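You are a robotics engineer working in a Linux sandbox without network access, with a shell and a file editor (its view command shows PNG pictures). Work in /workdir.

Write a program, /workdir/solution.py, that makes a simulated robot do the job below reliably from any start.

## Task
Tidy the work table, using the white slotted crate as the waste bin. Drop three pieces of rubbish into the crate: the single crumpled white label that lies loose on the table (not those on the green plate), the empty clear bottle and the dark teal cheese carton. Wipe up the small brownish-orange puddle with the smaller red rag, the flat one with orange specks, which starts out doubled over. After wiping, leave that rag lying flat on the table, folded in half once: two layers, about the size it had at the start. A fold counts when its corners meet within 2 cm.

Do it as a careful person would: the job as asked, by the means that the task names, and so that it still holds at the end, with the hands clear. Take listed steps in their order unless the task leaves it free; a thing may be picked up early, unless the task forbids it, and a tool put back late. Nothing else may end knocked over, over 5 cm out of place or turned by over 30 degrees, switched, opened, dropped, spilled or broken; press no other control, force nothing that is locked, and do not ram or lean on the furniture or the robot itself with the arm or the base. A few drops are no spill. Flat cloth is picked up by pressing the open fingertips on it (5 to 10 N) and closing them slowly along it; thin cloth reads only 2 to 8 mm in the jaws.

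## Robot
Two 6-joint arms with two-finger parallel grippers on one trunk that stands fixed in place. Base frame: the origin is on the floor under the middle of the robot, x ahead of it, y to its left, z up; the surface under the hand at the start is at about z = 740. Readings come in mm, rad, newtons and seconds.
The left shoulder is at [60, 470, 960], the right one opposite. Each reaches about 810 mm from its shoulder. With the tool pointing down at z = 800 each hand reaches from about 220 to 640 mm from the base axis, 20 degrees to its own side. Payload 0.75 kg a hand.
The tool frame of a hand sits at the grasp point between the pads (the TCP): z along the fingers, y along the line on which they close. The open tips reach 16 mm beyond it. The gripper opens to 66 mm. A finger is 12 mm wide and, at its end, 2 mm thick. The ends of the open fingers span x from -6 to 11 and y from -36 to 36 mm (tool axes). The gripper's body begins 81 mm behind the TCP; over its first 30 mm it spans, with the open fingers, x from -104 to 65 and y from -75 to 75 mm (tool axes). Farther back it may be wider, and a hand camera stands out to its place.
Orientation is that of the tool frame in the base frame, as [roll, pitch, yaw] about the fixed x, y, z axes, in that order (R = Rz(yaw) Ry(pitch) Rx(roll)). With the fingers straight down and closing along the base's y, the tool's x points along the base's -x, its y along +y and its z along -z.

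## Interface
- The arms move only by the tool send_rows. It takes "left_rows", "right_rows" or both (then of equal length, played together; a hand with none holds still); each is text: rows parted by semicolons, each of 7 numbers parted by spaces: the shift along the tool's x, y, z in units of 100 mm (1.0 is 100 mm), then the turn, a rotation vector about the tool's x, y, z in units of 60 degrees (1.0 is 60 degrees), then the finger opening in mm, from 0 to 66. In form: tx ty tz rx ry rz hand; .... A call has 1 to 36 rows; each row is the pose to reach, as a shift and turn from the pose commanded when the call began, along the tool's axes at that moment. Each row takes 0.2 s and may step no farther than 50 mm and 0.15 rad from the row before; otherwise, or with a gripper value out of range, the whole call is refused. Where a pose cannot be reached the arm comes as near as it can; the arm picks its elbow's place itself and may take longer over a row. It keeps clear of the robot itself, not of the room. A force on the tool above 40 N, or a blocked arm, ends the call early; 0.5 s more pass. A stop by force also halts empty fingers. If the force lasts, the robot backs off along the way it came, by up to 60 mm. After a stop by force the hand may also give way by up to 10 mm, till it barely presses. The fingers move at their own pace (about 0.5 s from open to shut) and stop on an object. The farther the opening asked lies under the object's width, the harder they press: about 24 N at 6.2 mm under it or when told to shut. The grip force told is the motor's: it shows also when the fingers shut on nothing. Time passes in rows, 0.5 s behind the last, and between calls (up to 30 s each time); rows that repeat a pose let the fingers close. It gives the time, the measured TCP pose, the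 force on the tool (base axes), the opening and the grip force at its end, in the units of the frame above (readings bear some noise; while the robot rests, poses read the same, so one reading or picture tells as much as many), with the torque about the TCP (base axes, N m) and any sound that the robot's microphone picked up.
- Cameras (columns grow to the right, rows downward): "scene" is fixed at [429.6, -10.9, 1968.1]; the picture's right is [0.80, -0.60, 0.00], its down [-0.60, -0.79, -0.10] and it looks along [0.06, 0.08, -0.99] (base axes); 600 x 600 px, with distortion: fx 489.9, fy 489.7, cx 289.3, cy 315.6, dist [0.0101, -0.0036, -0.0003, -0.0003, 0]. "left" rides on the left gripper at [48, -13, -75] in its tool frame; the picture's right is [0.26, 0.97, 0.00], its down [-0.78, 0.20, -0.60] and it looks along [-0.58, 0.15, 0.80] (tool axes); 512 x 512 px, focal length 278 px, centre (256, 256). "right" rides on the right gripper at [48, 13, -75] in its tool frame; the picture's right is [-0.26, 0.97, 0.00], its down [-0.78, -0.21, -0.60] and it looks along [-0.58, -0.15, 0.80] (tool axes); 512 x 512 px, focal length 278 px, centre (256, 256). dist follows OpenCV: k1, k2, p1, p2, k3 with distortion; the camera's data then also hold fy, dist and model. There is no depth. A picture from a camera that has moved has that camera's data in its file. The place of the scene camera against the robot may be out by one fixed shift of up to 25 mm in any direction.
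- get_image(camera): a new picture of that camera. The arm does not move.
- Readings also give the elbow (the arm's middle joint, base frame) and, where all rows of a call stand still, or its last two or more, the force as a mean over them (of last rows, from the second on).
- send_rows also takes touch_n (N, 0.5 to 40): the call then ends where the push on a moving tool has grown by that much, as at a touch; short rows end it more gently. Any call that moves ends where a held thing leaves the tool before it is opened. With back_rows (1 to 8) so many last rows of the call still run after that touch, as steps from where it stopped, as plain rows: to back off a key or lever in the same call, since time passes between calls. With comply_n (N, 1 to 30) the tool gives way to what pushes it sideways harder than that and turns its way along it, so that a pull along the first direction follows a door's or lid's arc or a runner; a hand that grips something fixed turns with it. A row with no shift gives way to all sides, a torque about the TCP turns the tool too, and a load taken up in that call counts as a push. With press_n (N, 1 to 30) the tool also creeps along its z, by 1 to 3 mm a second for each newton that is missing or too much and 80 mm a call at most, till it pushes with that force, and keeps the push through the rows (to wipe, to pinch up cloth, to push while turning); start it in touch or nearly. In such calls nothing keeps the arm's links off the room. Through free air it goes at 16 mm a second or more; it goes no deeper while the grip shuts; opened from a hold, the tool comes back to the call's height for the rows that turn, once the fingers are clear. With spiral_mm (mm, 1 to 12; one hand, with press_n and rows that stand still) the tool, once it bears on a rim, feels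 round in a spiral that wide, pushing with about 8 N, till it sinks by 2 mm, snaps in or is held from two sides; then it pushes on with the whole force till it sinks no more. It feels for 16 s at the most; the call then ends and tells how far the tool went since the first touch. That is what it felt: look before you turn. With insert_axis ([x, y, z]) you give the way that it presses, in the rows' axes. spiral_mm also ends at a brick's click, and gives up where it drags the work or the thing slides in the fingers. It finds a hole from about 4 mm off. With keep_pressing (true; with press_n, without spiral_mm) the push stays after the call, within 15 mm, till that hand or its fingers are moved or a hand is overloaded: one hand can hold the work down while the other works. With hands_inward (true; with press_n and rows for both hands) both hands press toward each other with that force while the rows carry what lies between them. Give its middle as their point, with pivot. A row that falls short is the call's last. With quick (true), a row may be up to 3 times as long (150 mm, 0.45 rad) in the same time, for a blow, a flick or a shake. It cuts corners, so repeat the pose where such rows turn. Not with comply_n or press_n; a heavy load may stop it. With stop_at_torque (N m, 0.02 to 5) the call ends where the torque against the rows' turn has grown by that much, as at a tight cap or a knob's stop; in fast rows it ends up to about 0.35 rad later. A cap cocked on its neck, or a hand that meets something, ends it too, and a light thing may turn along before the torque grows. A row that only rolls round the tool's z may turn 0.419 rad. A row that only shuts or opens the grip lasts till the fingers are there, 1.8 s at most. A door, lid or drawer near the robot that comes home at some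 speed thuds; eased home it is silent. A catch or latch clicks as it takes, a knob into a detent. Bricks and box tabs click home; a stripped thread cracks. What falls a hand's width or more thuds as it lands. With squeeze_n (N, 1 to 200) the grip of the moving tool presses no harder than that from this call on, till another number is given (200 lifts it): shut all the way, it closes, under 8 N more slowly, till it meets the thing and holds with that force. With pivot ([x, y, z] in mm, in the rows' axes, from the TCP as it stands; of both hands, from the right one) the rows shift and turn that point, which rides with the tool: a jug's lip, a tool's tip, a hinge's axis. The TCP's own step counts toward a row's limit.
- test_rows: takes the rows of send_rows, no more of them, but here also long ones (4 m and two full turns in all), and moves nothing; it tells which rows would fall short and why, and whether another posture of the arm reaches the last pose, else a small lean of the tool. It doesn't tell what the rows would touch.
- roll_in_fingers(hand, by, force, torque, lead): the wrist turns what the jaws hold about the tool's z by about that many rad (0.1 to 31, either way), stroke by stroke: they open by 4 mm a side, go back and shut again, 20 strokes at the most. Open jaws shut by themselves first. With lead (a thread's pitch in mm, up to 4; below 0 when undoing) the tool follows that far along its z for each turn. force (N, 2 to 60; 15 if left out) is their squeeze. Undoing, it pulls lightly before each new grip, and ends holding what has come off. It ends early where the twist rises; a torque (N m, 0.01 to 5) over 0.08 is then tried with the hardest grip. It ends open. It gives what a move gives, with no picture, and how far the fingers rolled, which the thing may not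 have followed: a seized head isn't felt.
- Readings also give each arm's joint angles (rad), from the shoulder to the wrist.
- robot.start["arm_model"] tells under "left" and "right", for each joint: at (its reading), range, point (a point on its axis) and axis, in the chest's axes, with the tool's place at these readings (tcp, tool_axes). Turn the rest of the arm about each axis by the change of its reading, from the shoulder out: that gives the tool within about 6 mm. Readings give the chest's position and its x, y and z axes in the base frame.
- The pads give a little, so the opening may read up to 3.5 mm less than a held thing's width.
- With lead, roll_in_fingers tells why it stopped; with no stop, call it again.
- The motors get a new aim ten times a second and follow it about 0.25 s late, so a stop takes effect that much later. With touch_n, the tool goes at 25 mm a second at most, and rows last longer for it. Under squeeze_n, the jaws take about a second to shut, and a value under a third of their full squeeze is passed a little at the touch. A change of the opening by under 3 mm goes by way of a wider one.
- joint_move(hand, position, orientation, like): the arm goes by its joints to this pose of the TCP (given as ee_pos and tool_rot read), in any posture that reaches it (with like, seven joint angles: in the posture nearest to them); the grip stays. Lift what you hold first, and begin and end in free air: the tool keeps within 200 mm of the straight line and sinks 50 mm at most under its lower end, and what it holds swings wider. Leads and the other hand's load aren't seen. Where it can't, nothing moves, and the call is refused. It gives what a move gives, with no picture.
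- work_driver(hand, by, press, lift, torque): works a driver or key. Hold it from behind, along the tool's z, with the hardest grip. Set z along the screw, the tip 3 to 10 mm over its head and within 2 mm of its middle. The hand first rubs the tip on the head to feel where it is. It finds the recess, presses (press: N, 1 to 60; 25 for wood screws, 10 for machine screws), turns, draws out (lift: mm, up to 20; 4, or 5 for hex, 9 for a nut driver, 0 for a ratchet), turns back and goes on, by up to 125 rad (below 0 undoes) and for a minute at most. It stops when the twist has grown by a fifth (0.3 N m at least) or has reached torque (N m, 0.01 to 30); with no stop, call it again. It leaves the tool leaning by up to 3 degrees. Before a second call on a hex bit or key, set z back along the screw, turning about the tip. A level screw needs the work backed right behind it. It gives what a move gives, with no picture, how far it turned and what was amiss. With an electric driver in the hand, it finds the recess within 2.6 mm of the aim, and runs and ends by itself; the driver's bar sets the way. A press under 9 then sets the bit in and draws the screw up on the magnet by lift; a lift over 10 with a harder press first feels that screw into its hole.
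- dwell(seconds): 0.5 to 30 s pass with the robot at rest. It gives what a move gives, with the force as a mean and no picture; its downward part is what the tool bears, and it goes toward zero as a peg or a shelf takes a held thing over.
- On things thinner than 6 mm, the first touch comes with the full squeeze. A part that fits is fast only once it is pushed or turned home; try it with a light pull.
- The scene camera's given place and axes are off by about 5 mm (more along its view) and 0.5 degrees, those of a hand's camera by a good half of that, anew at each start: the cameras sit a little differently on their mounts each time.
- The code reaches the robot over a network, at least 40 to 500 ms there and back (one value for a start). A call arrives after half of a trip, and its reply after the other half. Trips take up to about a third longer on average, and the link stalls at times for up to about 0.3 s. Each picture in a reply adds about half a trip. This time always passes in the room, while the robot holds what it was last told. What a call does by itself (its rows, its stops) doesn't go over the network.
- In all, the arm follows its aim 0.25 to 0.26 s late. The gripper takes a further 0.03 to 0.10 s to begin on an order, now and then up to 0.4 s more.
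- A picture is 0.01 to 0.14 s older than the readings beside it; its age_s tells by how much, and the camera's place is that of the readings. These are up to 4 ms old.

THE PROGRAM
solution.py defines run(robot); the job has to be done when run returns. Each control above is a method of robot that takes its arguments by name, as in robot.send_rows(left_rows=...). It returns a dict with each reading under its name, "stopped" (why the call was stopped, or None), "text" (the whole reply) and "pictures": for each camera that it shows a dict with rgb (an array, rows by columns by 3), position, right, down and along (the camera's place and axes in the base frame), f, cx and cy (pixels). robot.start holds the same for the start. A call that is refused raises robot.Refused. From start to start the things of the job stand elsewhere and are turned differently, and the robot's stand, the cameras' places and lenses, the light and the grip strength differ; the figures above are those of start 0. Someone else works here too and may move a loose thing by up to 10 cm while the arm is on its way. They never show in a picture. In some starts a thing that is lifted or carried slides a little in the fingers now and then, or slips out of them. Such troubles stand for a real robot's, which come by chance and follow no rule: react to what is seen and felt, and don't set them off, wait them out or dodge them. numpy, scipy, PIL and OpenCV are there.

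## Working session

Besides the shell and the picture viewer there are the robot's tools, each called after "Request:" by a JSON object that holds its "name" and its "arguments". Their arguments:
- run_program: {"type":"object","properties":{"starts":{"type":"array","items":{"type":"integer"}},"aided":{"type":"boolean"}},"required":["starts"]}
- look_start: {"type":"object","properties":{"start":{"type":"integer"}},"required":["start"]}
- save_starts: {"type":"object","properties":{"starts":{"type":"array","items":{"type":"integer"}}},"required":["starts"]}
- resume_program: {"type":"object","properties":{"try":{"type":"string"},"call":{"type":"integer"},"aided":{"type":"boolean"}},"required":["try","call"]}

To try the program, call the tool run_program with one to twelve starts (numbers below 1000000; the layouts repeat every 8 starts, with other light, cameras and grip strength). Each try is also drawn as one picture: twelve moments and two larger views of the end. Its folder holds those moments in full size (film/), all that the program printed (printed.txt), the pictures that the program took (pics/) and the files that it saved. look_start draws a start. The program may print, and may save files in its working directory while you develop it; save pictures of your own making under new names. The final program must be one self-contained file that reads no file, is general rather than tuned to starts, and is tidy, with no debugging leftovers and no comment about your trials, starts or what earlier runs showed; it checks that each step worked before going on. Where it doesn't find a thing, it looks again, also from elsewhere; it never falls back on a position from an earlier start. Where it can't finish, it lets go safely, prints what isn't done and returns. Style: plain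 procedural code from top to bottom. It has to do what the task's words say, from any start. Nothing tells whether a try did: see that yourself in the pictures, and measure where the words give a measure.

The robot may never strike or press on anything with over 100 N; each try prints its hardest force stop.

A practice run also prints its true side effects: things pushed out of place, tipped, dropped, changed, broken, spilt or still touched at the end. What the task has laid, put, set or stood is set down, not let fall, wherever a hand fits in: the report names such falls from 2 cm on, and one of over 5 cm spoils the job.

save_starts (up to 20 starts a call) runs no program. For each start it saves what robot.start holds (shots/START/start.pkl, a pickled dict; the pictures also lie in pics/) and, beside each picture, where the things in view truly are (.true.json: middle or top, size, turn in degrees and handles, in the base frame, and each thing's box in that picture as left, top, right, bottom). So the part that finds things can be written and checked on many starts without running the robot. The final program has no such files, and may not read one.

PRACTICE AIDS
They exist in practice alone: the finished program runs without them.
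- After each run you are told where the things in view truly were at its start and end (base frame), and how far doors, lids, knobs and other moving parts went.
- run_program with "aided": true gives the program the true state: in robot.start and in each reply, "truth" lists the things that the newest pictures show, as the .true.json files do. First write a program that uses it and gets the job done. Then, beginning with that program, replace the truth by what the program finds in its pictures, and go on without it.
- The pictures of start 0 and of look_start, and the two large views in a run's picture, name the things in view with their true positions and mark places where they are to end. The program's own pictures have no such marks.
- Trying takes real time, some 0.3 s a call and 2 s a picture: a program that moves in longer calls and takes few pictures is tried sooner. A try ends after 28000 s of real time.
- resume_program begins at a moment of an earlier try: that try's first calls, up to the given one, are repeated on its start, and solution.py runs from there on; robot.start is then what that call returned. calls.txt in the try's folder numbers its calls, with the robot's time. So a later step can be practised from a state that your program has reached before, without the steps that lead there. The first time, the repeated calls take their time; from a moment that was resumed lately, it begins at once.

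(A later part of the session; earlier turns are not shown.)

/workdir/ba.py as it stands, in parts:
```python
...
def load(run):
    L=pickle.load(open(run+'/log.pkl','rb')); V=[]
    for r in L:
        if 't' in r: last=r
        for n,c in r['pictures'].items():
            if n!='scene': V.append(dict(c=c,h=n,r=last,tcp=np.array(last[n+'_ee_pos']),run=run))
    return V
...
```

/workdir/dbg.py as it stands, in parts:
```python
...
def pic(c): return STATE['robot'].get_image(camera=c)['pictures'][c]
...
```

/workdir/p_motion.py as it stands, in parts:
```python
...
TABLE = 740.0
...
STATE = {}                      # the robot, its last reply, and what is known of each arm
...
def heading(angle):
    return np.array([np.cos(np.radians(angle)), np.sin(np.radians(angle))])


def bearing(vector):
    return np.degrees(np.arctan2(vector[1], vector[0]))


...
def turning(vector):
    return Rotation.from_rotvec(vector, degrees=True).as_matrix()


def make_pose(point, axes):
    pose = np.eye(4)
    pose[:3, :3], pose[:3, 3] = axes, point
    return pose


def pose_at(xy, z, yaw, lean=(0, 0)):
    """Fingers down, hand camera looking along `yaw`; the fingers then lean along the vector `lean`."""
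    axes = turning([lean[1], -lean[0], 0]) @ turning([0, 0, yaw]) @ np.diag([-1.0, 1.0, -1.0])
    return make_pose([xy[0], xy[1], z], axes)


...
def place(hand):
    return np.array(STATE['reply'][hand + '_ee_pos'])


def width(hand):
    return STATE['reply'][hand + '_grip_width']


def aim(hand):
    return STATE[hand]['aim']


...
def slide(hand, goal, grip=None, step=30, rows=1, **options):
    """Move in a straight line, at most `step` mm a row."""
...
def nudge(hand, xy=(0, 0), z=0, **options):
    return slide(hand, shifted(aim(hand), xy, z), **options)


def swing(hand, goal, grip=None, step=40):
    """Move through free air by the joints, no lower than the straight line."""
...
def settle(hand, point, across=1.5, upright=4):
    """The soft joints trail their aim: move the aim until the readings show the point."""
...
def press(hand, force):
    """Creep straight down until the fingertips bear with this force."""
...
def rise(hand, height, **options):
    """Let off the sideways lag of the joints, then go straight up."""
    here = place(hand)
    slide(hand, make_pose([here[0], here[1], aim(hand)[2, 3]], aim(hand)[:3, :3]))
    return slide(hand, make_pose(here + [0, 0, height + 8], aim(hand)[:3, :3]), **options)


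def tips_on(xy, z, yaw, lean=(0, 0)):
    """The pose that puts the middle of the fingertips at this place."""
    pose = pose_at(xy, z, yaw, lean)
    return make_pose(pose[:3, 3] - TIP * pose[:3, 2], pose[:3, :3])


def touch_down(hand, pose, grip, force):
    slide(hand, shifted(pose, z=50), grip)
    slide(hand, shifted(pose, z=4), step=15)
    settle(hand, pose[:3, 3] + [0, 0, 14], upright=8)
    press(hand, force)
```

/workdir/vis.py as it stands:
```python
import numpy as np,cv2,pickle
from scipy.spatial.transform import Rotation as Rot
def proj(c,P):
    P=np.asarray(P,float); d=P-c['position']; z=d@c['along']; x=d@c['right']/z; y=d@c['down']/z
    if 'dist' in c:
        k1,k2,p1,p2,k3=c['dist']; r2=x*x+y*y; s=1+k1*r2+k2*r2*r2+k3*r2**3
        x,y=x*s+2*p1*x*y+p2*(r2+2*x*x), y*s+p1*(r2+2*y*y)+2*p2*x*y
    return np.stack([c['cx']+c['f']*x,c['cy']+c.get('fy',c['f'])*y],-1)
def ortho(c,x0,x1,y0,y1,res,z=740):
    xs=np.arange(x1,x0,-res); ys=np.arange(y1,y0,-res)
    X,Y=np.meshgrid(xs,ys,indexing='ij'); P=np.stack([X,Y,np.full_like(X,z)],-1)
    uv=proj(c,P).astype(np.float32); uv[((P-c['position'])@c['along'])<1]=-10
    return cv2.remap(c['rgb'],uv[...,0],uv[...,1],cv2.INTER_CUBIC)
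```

Request:
{"name": "run_program", "arguments": {"starts": [0,8], "aided": true}}

```text
start 0: the program ran to its end; ended at 54 s after 30 calls; force stops 1, the hardest at 40 N; side effects: none; picture: runs/015_start0/film.png
truly, at the start (base frame, mm): crumpled label middle [360.0, 200.0, 742.0], its own corners [[342.0, 220.0, 740.0], [338.0, 184.0, 742.0], [378.0, 180.0, 742.0], [382.0, 216.0, 740.0]], 100% lying open; slotted crate middle [785.0, 331.0, 812.0], turned -6.0 degrees; empty bottle middle [432.0, 248.0, 817.0], turned -44.0 degrees; cheese carton middle [320.0, 100.0, 757.0], turned -90.0 degrees; small rag middle [380.0, -20.0, 742.0], its own corners [[278.0, -24.0, 740.0], [300.0, -20.0, 743.0], [465.0, -64.0, 744.0], [446.0, -92.0, 740.0]], 69% lying open; white work table top [588.0, -83.0, 740.0], turned -90.0 degrees; bottle cap middle [432.0, 248.0, 888.0], turned -44.0 degrees; paper label middle [542.0, -141.0, 751.0], its own corners [[557.0, -165.0, 745.0], [565.0, -126.0, 748.0], [528.0, -119.0, 762.0], [518.0, -157.0, 753.0]], 100% lying open; paper label middle [526.0, -175.0, 750.0], its own corners [[505.0, -192.0, 756.0], [510.0, -152.0, 756.0], [548.0, -157.0, 746.0], [543.0, -197.0, 745.0]], 100% lying open; paper label middle [540.0, -151.0, 751.0], its own corners [[516.0, -141.0, 761.0], [552.0, -126.0, 752.0], [566.0, -162.0, 746.0], [528.0, -177.0, 749.0]], 100% lying open; glue cap middle [461.0, -271.0, 753.0], turned -56.0 degrees; paper label middle [537.0, -206.0, 748.0], its own corners [[516.0, -188.0, 753.0], [520.0, -228.0, 753.0], [559.0, -223.0, 746.0], [554.0, -184.0, 743.0]], 100% lying open; paper label middle [581.0, -115.0, 750.0], its own corners [[608.0, -107.0, 750.0], [573.0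, -89.0, 759.0], [554.0, -123.0, 751.0], [589.0, -141.0, 743.0]], 100% lying open; bottle cap middle [690.0, -64.0, 888.0], turned -94.0 degrees; paper label middle [585.0, -125.0, 749.0], its own corners [[605.0, -106.0, 751.0], [604.0, -145.0, 744.0], [564.0, -144.0, 746.0], [566.0, -105.0, 754.0]], 100% lying open; paper label middle [554.0, -193.0, 745.0], its own corners [[566.0, -219.0, 744.0], [529.0, -205.0, 750.0], [543.0, -167.0, 746.0], [580.0, -182.0, 743.0]], 100% lying open
truly, at the end (base frame, mm): crumpled label middle [781.0, 396.0, 752.0], its own corners [[804.0, 394.0, 747.0], [789.0, 411.0, 745.0], [762.0, 395.0, 750.0], [770.0, 387.0, 746.0]], 40% lying open; slotted crate middle [785.0, 331.0, 812.0], turned -6.0 degrees; empty bottle middle [432.0, 248.0, 817.0], turned -44.0 degrees; cheese carton middle [320.0, 98.0, 757.0], turned -90.0 degrees; small rag middle [380.0, -20.0, 742.0], its own corners [[278.0, -24.0, 740.0], [300.0, -20.0, 743.0], [465.0, -64.0, 744.0], [446.0, -92.0, 740.0]], 69% lying open; white work table top [588.0, -83.0, 740.0], turned -90.0 degrees; glue cap middle [461.0, -271.0, 753.0], turned -56.0 degrees; large rag middle [320.0, -520.0, 751.0], its own corners [[279.0, -423.0, 740.0], [336.0, -616.0, 740.0], [389.0, -595.0, 740.0], [337.0, -420.0, 740.0]], 43% lying open; paper label middle [537.0, -206.0, 748.0], its own corners [[516.0, -188.0, 753.0], [520.0, -228.0, 753.0], [559.0, -223.0, 746.0], [554.0, -184.0, 743.0]], 100% lying open; paper label middle [526.0, -175.0, 750.0], its own corners [[505.0, -192.0, 756.0], [510.0, -152.0, 756.0], [548.0, -157.0, 746.0], [543.0, -197.0, 745.0]], 100% lying open; paper label middle [545.0, -218.0, 748.0], its own corners [[521.0, -204.0, 751.0], [531.0, -242.0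, 753.0], [569.0, -233.0, 746.0], [559.0, -194.0, 745.0]], 100% lying open; paper label middle [553.0, -232.0, 749.0], its own corners [[565.0, -207.0, 746.0], [528.0, -219.0, 752.0], [542.0, -256.0, 757.0], [578.0, -244.0, 746.0]], 100% lying open; bottle cap middle [432.0, 248.0, 888.0], turned -44.0 degrees; paper label middle [556.0, -237.0, 748.0], its own corners [[583.0, -243.0, 744.0], [562.0, -210.0, 743.0], [529.0, -231.0, 751.0], [551.0, -265.0, 753.0]], 100% lying open; paper label middle [554.0, -193.0, 745.0], its own corners [[566.0, -219.0, 744.0], [529.0, -205.0, 750.0], [543.0, -167.0, 746.0], [580.0, -182.0, 743.0]], 100% lying open; paper label middle [540.0, -151.0, 751.0], its own corners [[516.0, -141.0, 761.0], [552.0, -126.0, 752.0], [566.0, -162.0, 746.0], [528.0, -177.0, 749.0]], 100% lying open
  ! 12 ['stopped in row 1 (left hand)'] stopped in row 1 (left hand): the force on the tool passed its limit a
held 358 193 772 sides 36 18 38 4 top 784 open 0.24 g 1.5 66.0
r 708
860 r 705 z 836 low 809.0 crate [0. 0.] 0 F [15  0 -1]
820 r 709 z 819 low 791.0 crate [0. 0.] 0 F [4 0 3]
800 r 709 z 797 low 770.0 crate [0. 0.] 0 F [-10   1   5]
792 r 710 z 792 low 765.0 crate [0. 0.] 0 F [5 0 5]
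784 r 709 z 784 low 757.0 crate [0. 0.] 0 F [5 0 5]
776 r 709 z 776 low 749.0 crate [0. 0.] 0 F [5 0 4]
768 r 708 z 768 low 745.0 crate [0. 0.] 0 F [-26   3   9]
open 781 396 752 sides 34 22 31 12 top 763 open 0.4 g 30.6 66.0
  ! 30 ['left hand out of reach, approached as far as the arm can'] None
end 781 396 752 sides 34 22 31 12 top 763 open 0.4 g 50.4 66.0
[0. 0.]

start 8: the program ran to its end; ended at 54 s after 31 calls; force stops 0; side effects: none; picture: runs/015_start8/film.png
truly, at the start (base frame, mm): crumpled label middle [360.0, 200.0, 742.0], its own corners [[342.0, 220.0, 740.0], [338.0, 183.0, 742.0], [378.0, 180.0, 742.0], [382.0, 216.0, 740.0]], 100% lying open; slotted crate middle [785.0, 331.0, 812.0], turned -6.0 degrees; empty bottle middle [432.0, 248.0, 817.0], turned -44.0 degrees; cheese carton middle [320.0, 100.0, 757.0], turned -90.0 degrees; small rag middle [380.0, -20.0, 742.0], its own corners [[278.0, -24.0, 740.0], [300.0, -20.0, 743.0], [465.0, -64.0, 744.0], [446.0, -92.0, 740.0]], 69% lying open; white work table top [587.0, -84.0, 740.0], turned -90.0 degrees; bottle cap middle [432.0, 248.0, 888.0], turned -44.0 degrees; paper label middle [542.0, -142.0, 751.0], its own corners [[557.0, -165.0, 745.0], [565.0, -126.0, 748.0], [528.0, -120.0, 762.0], [518.0, -157.0, 753.0]], 100% lying open; paper label middle [526.0, -175.0, 750.0], its own corners [[505.0, -192.0, 756.0], [510.0, -153.0, 756.0], [548.0, -157.0, 746.0], [543.0, -197.0, 745.0]], 100% lying open; paper label middle [540.0, -152.0, 751.0], its own corners [[516.0, -141.0, 761.0], [552.0, -126.0, 752.0], [566.0, -163.0, 746.0], [528.0, -177.0, 749.0]], 100% lying open; glue cap middle [461.0, -271.0, 753.0], turned -57.0 degrees; paper label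 middle [537.0, -206.0, 748.0], its own corners [[516.0, -188.0, 753.0], [520.0, -228.0, 753.0], [559.0, -224.0, 746.0], [554.0, -184.0, 743.0]], 100% lying open; paper label middle [581.0, -115.0, 750.0], its own corners [[608.0, -107.0, 750.0], [573.0, -89.0, 759.0], [554.0, -123.0, 751.0], [589.0, -141.0, 743.0]], 100% lying open; bottle cap middle [690.0, -64.0, 888.0], turned -94.0 degrees; paper label middle [565.0, -163.0, 745.0], its own corners [[575.0, -189.0, 744.0], [591.0, -152.0, 744.0], [554.0, -137.0, 749.0], [539.0, -174.0, 748.0]], 100% lying open; paper label middle [585.0, -125.0, 749.0], its own corners [[605.0, -106.0, 751.0], [604.0, -145.0, 744.0], [564.0, -144.0, 746.0], [566.0, -105.0, 754.0]], 100% lying open
truly, at the end (base frame, mm): crumpled label middle [786.0, 390.0, 753.0], its own corners [[802.0, 374.0, 745.0], [798.0, 383.0, 768.0], [776.0, 406.0, 751.0], [787.0, 408.0, 748.0]], 54% lying open; slotted crate middle [785.0, 330.0, 812.0], turned -6.0 degrees; empty bottle middle [432.0, 248.0, 817.0], turned -44.0 degrees; cheese carton middle [320.0, 98.0, 757.0], turned -90.0 degrees; small rag middle [380.0, -20.0, 742.0], its own corners [[278.0, -24.0, 740.0], [300.0, -20.0, 743.0], [465.0, -64.0, 744.0], [446.0, -92.0, 740.0]], 69% lying open; white work table top [587.0, -84.0, 740.0], turned -90.0 degrees; glue cap middle [461.0, -271.0, 753.0], turned -57.0 degrees; large rag middle [320.0, -520.0, 751.0], its own corners [[279.0, -423.0, 740.0], [336.0, -616.0, 740.0], [389.0, -596.0, 740.0], [337.0, -421.0, 740.0]], 43% lying open; paper label middle [537.0, -206.0, 748.0], its own corners [[516.0, -188.0, 753.0], [520.0, -228.0, 753.0], [559.0, -224.0, 746.0], [554.0, -184.0, 743.0]], 100% lying open; paper label middle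 [526.0, -175.0, 750.0], its own corners [[505.0, -192.0, 756.0], [510.0, -153.0, 756.0], [548.0, -157.0, 746.0], [543.0, -197.0, 745.0]], 100% lying open; paper label middle [545.0, -219.0, 748.0], its own corners [[521.0, -204.0, 751.0], [531.0, -243.0, 753.0], [569.0, -233.0, 746.0], [559.0, -194.0, 745.0]], 100% lying open; paper label middle [553.0, -232.0, 749.0], its own corners [[565.0, -207.0, 746.0], [528.0, -219.0, 752.0], [542.0, -256.0, 757.0], [578.0, -245.0, 746.0]], 100% lying open; paper label middle [556.0, -237.0, 748.0], its own corners [[583.0, -244.0, 744.0], [562.0, -210.0, 743.0], [529.0, -231.0, 751.0], [551.0, -265.0, 753.0]], 100% lying open; paper label middle [554.0, -193.0, 745.0], its own corners [[566.0, -219.0, 744.0], [529.0, -205.0, 750.0], [543.0, -168.0, 746.0], [580.0, -182.0, 743.0]], 100% lying open; bottle cap middle [432.0, 248.0, 888.0], turned -44.0 degrees; paper label middle [540.0, -152.0, 751.0], its own corners [[516.0, -141.0, 761.0], [552.0, -126.0, 752.0], [566.0, -163.0, 746.0], [528.0, -177.0, 749.0]], 100% lying open
held 357 196 777 sides 37 17 39 7 top 791 open 0.28 g 1.4 66.1
r 720
860 r 721 z 868 low 843.0 crate [0. 0.] 0 F [5 0 5]
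820 r 720 z 825 low 800.0 crate [0. 0.] 0 F [-13   1   4]
800 r 721 z 808 low 783.0 crate [0. 0.] 0 F [ 4 -1  4]
792 r 720 z 798 low 774.0 crate [0. 0.] 0 F [3 0 4]
784 r 720 z 791 low 766.0 crate [0. 0.] 0 F [-5  0  5]
776 r 719 z 781 low 756.0 crate [0. 0.] 0 F [-20   1   5]
768 r 720 z 777 low 752.0 crate [0. 0.] 0 F [5 0 4]
760 r 719 z 768 low 745.0 crate [0. 0.] 0 F [-26   2   8]
open 782 384 758 sides 36 24 36 11 top 774 open 0.45 g 29.9 66.1
end 786 390 753 sides 37 25 36 11 top 768 open 0.54 g 49.7 66.1
[ 0. -1.]
```

```bash
cd /workdir
python3 - <<'EOF'
from vis import *
import pickle
ims=[]
def last(run,idx):
    L=pickle.load(open(f'runs/{run}/log.pkl','rb')); R=[r for r in L if 'right' in r.get('pictures',{})]; return R[idx]
for run,idx in(('010_start3',4),('010_start3',-1),('010_start9',4),('010_start9',-1),('010_start0',4),('010_start0',-1)):
    r=last(run,idx); t=[t for t in r['truth'] if t['name']=='small rag'][0]; c=np.array(t['centre'])
    o=ortho(r['pictures']['right'],c[0]-80,c[0]+80,c[1]-130,c[1]+130,0.35,744)[...,::-1].copy()
    for i,p in enumerate(t['own_corners']): cv2.circle(o,(int((c[1]+130-p[1])/.35),int((c[0]+80-p[0])/.35)),4,(255,255,0),1)
    ims.append(o)
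cv2.imwrite('v/a.png',np.vstack([np.hstack(ims[i:i+2]) for i in(0,2,4)]))
EOF
```

```text
(no output)
```

View /workdir/v/a.png

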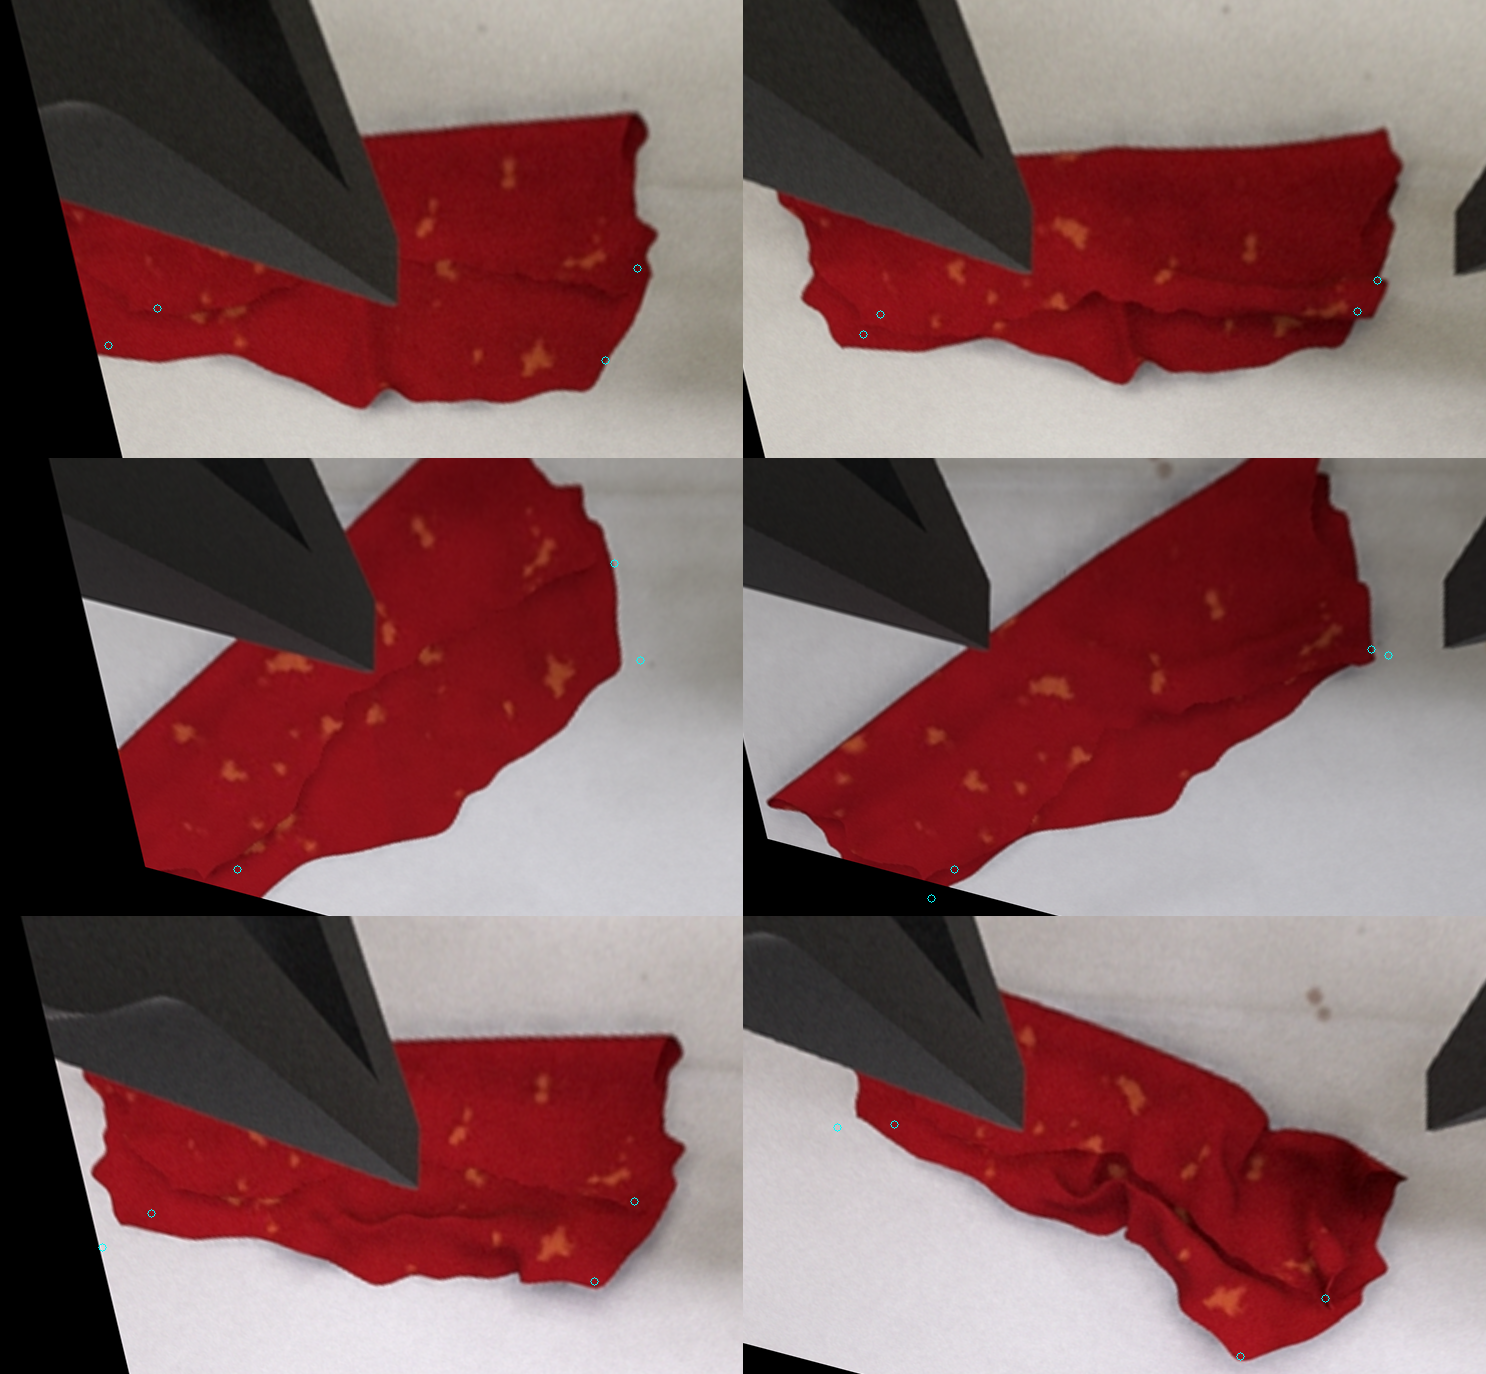

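```bash
cd /workdir; for s in 9 8; do grep -A30 '^w1' runs/010_start$s/printed.txt | grep -v 'out of reach' | cut -c1-130; done; grep -B1 -A12 'pinched' runs/008_start8/printed.txt | cut -c1-130 | tail -14; python3 - <<'EOF'
from vis import *
import json
# best view of the untouched rag
import glob
f='runs/004_start16/pics/025_right.png'
ims=[]
for f in ('runs/004_start16/pics/044_left.png','runs/004_start16/pics/012_right.png'):
    if not glob.glob(f): print('no',f); continue
    c={k:np.array(v) for k,v in json.load(open(f[:-4]+'.json')).items()}; c['rgb']=cv2.imread(f)
    ims.append(np.rot90(ortho(c,260,510,-200,70,0.35,744)))
cv2.imwrite('v/a.png',np.hstack(ims))
EOF
```

```text
w1 237,-37,740 260,-36,743 413,-107,744 388,-130,744 gaps [23.2 34. ] 751.0 0.67
w2 229,-74,740 251,-75,743 397,-159,744 369,-179,744 gaps [22.2 34.4] 750.0 0.68
rot 262,-39,740 283,-49,743 390,-181,744 358,-190,740 gaps [23.5 33.5] 751.0 0.68
back 233,70,740 253,60,743 357,-74,744 324,-83,740 gaps [22.6 34.4] 752.0 0.68
placed 230,67,740 251,58,743 358,-74,744 324,-83,740 gaps [23.  35.4] 751.0 0.68
  right 145.9 [359.  -38.8 757.9] F [-1.6, -3.9, 9.7] g 1.8 []
pinched 231,67,740 250,58,743 356,-67,741 324,-83,740 gaps [21.2 35.8] 761.0 0.64
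half 234,70,740 249,59,743 333,-72,749 319,-85,742 gaps [18.8 20.3] 761.0 0.61
pulled 234,70,740 244,61,744 315,-81,750 319,-85,743 gaps [14.  9.] 759.0 0.56
up 233,69,740 243,61,743 318,-91,743 320,-85,742 gaps [13.2  6.4] 755.0 0.58
end 233,69,740 243,61,743 318,-91,743 320,-85,742 gaps [13.2  6.4] 755.0 0.58
w1 226,-141,740 247,-136,743 413,-164,754 389,-185,761 gaps [21.8 32.6] 761.0 0.61
w2 212,-190,740 233,-184,743 399,-212,753 375,-233,761 gaps [22.  32.9] 761.0 0.62
rot 318,-59,740 330,-78,743 339,-248,746 308,-237,746 gaps [22.7 32.9] 751.0 0.66
back 315,101,740 325,81,743 329,-89,747 300,-75,751 gaps [22.6 32.4] 751.0 0.66
placed 308,100,740 321,82,743 330,-87,746 300,-74,747 gaps [22.4 32.7] 751.0 0.66
  right 162.9 [356.8 -55.9 758.8] F [-5.7, -9.8, 7.6] g 2.5 []
pinched 304,96,740 315,76,743 334,-65,753 309,-69,741 gaps [23. 28.] 756.0 0.57
half 308,95,740 317,73,743 311,-60,762 295,-46,751 gaps [24.  23.9] 765.0 0.51
pulled 318,94,740 324,71,743 294,-52,763 298,-25,760 gaps [24.  27.5] 766.0 0.44
up 319,93,740 328,72,743 288,-58,756 305,-26,762 gaps [23.  36.7] 770.0 0.51
end 319,93,740 328,72,743 288,-58,756 305,-26,762 gaps [23.  36.7] 770.0 0.51
  right 179.8 {'press_n': 3} [345.6 -81.9 758.8] F [-5.9, -8.3, 8.9] g 1.3 None {'stops so far': '5, the hardest at 55 N'}
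pinched corners [[346, 33, 775], [362, 26, 781], [334, -82, 741], [304, -62, 750]] gaps [18.5 37.2] top 784.0 open 0.44
half corners [[346, 32, 774], [362, 26, 780], [320, -75, 743], [295, -66, 745]] gaps [18.1 26.6] top 783.0 open 0.43
pulled corners [[347, 32, 772], [362, 26, 779], [302, -66, 747], [294, -67, 744]] gaps [17.6  8.6] top 782.0 open 0.41
pulled corners [[347, 32, 772], [362, 26, 779], [302, -66, 747], [294, -67, 744]] gaps [17.6  8.6] top 782.0 open 0.41
open corners [[347, 32, 772], [363, 27, 779], [283, -65, 744], [294, -68, 743]] gaps [18.2 11.4] top 782.0 open 0.43
up corners [[347, 32, 772], [363, 27, 779], [283, -65, 744], [294, -68, 743]] gaps [18.2 11.4] top 782.0 open 0.43
end corners [[347, 32, 772], [363, 27, 779], [282, -64, 744], [294, -67, 743]] gaps [18.2 12.4] top 782.0 open 0.43
```

View /workdir/v/a.png

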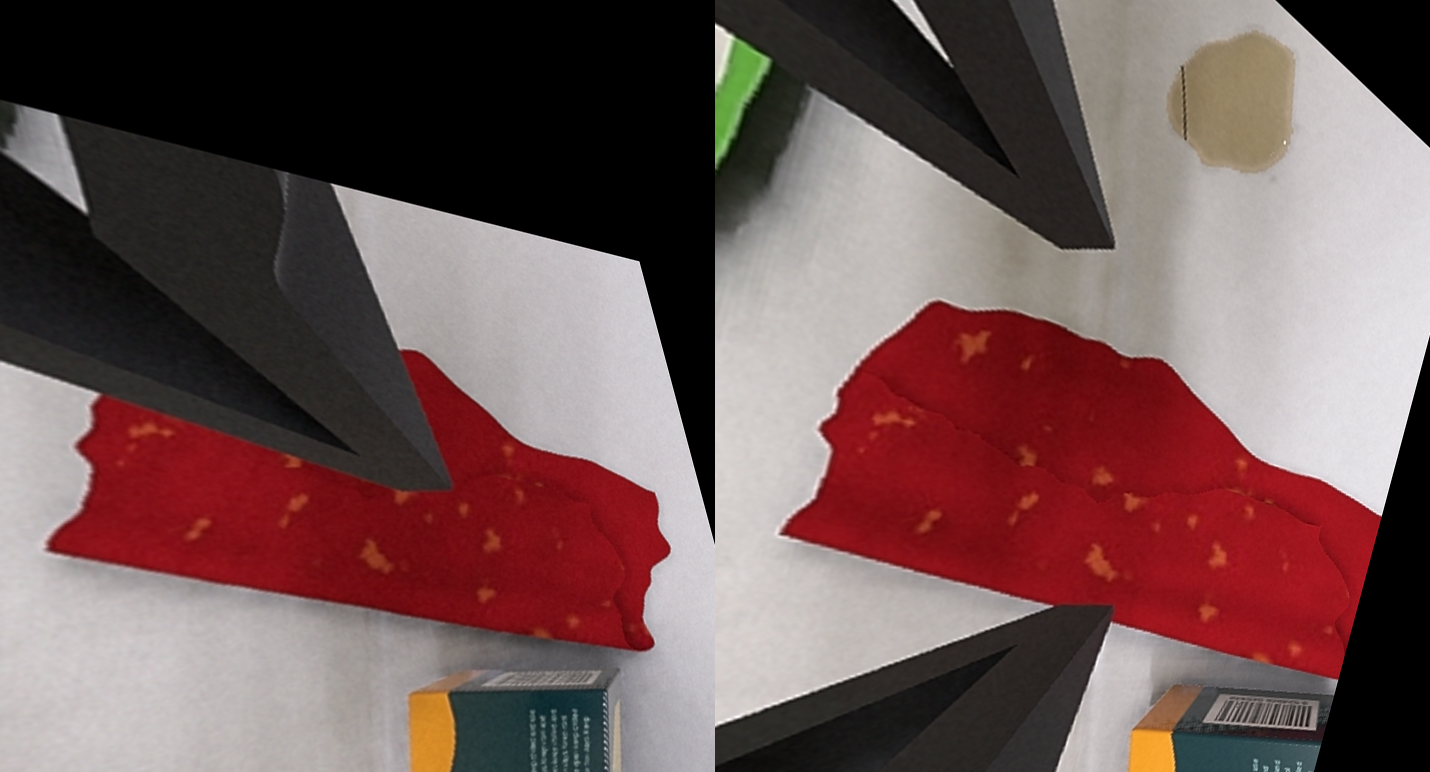

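```bash
cd /workdir; cat >> dbg.py <<'EOF'
def corners(): return np.array(TR['small rag']['own_corners'])
def frame():
    C=corners(); A=np.array([[9.7,55.2],[187.7,89.9]]); t=bearing(C[3,:2]-C[0,:2])+bearing(A[1]-A[0]); u=heading(t); n=heading(t-90)
    o=(C[0,:2]+C[3,:2])/2-A.mean(0)@np.array([u,n]); return o,u,n,t
def rag(tag,F=None):
    t=TR['small rag']; C=corners(); o,u,n,a=F or frame(); Q=np.c_[(C[:,:2]-o)@u,(C[:,:2]-o)@n,C[:,2]-740]; p=place('right')
    print(tag,*[','.join(map(str,c)) for c in Q.round().astype(int)],'gaps',*np.linalg.norm(C[[0,3]]-C[[1,2]],axis=1).round().astype(int),'top',int(t['top_z']),t['lies_open'],'tcp',int((p[:2]-o)@u),int((p[:2]-o)@n),int(p[2]),'g',width('right'),'' if F else 'o %d %d a %d'%(*o,a))
EOF
cat > x.py <<'EOF'
def shut(h,n,rows=8):
    for i in range(3):
        if nudge(h,grip=0,rows=rows,hold=3,press_n=n): break
        STATE[h]['grip']=width(h); press(h,n)
def to(h,point,turn=0,step=4,upright=2):
    slide(h,make_pose(aim(h)[:3,3]+point-place(h),turning([0,0,turn])@aim(h)[:3,:3]),step=step); settle(h,point,across=3,upright=upright)
def view(h):
    o,u,n,t=frame(); swing(h,pose_at(o+105*u+45*n-45*heading(t+90),900,t+90),66); pic(h)
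def test(k):
    h='right'; swing('left',pose_at([260,330],1000,-30)); pic('scene'); o,u,n,t=frame()
    swing(h,pose_at(o+105*u+100*n,930,t+90),66); pic(h)
    touch_down(h,tips_on(o+113*u+72*n,TABLE,t+90),10,4); rag('on')
    nudge(h,190*n-25*u,step=6 if k!=1 else 12,press_n=4); rag('wiped'); rise(h,40,step=10); view(h); rag('left')
    F=o,u,n,t=frame(); g,L,a,b,yaw={0:(24,12,178,35,0),8:(18,15,178,38,0),3:(24,20,170,36,0),1:(24,12,176,44,90)}[k]
    touch_down(h,tips_on(o+a*u+b*n,TABLE,t+yaw),g,3); rag('touch',F); shut(h,3); rag('pinched',F); p=place(h)
    rise(h,L-8,step=5); settle(h,p+[0,0,L],across=3,upright=2); rag('lifted',F); pic(h)
    to(h,p+np.r_[-5*u+18*n,L],-5); rag('half',F); to(h,p+np.r_[-10*u+36*n,L],-5); rag('pulled',F); pic(h)
    to(h,p+np.r_[-10*u+36*n,5],upright=3); nudge(h,grip=g,rows=5); rag('open',F); rise(h,40,step=10); view(h); rag('end',F); pic('scene')
EOF
cat p_motion.py dbg.py x.py > solution.py
```

```text
(no output)
```

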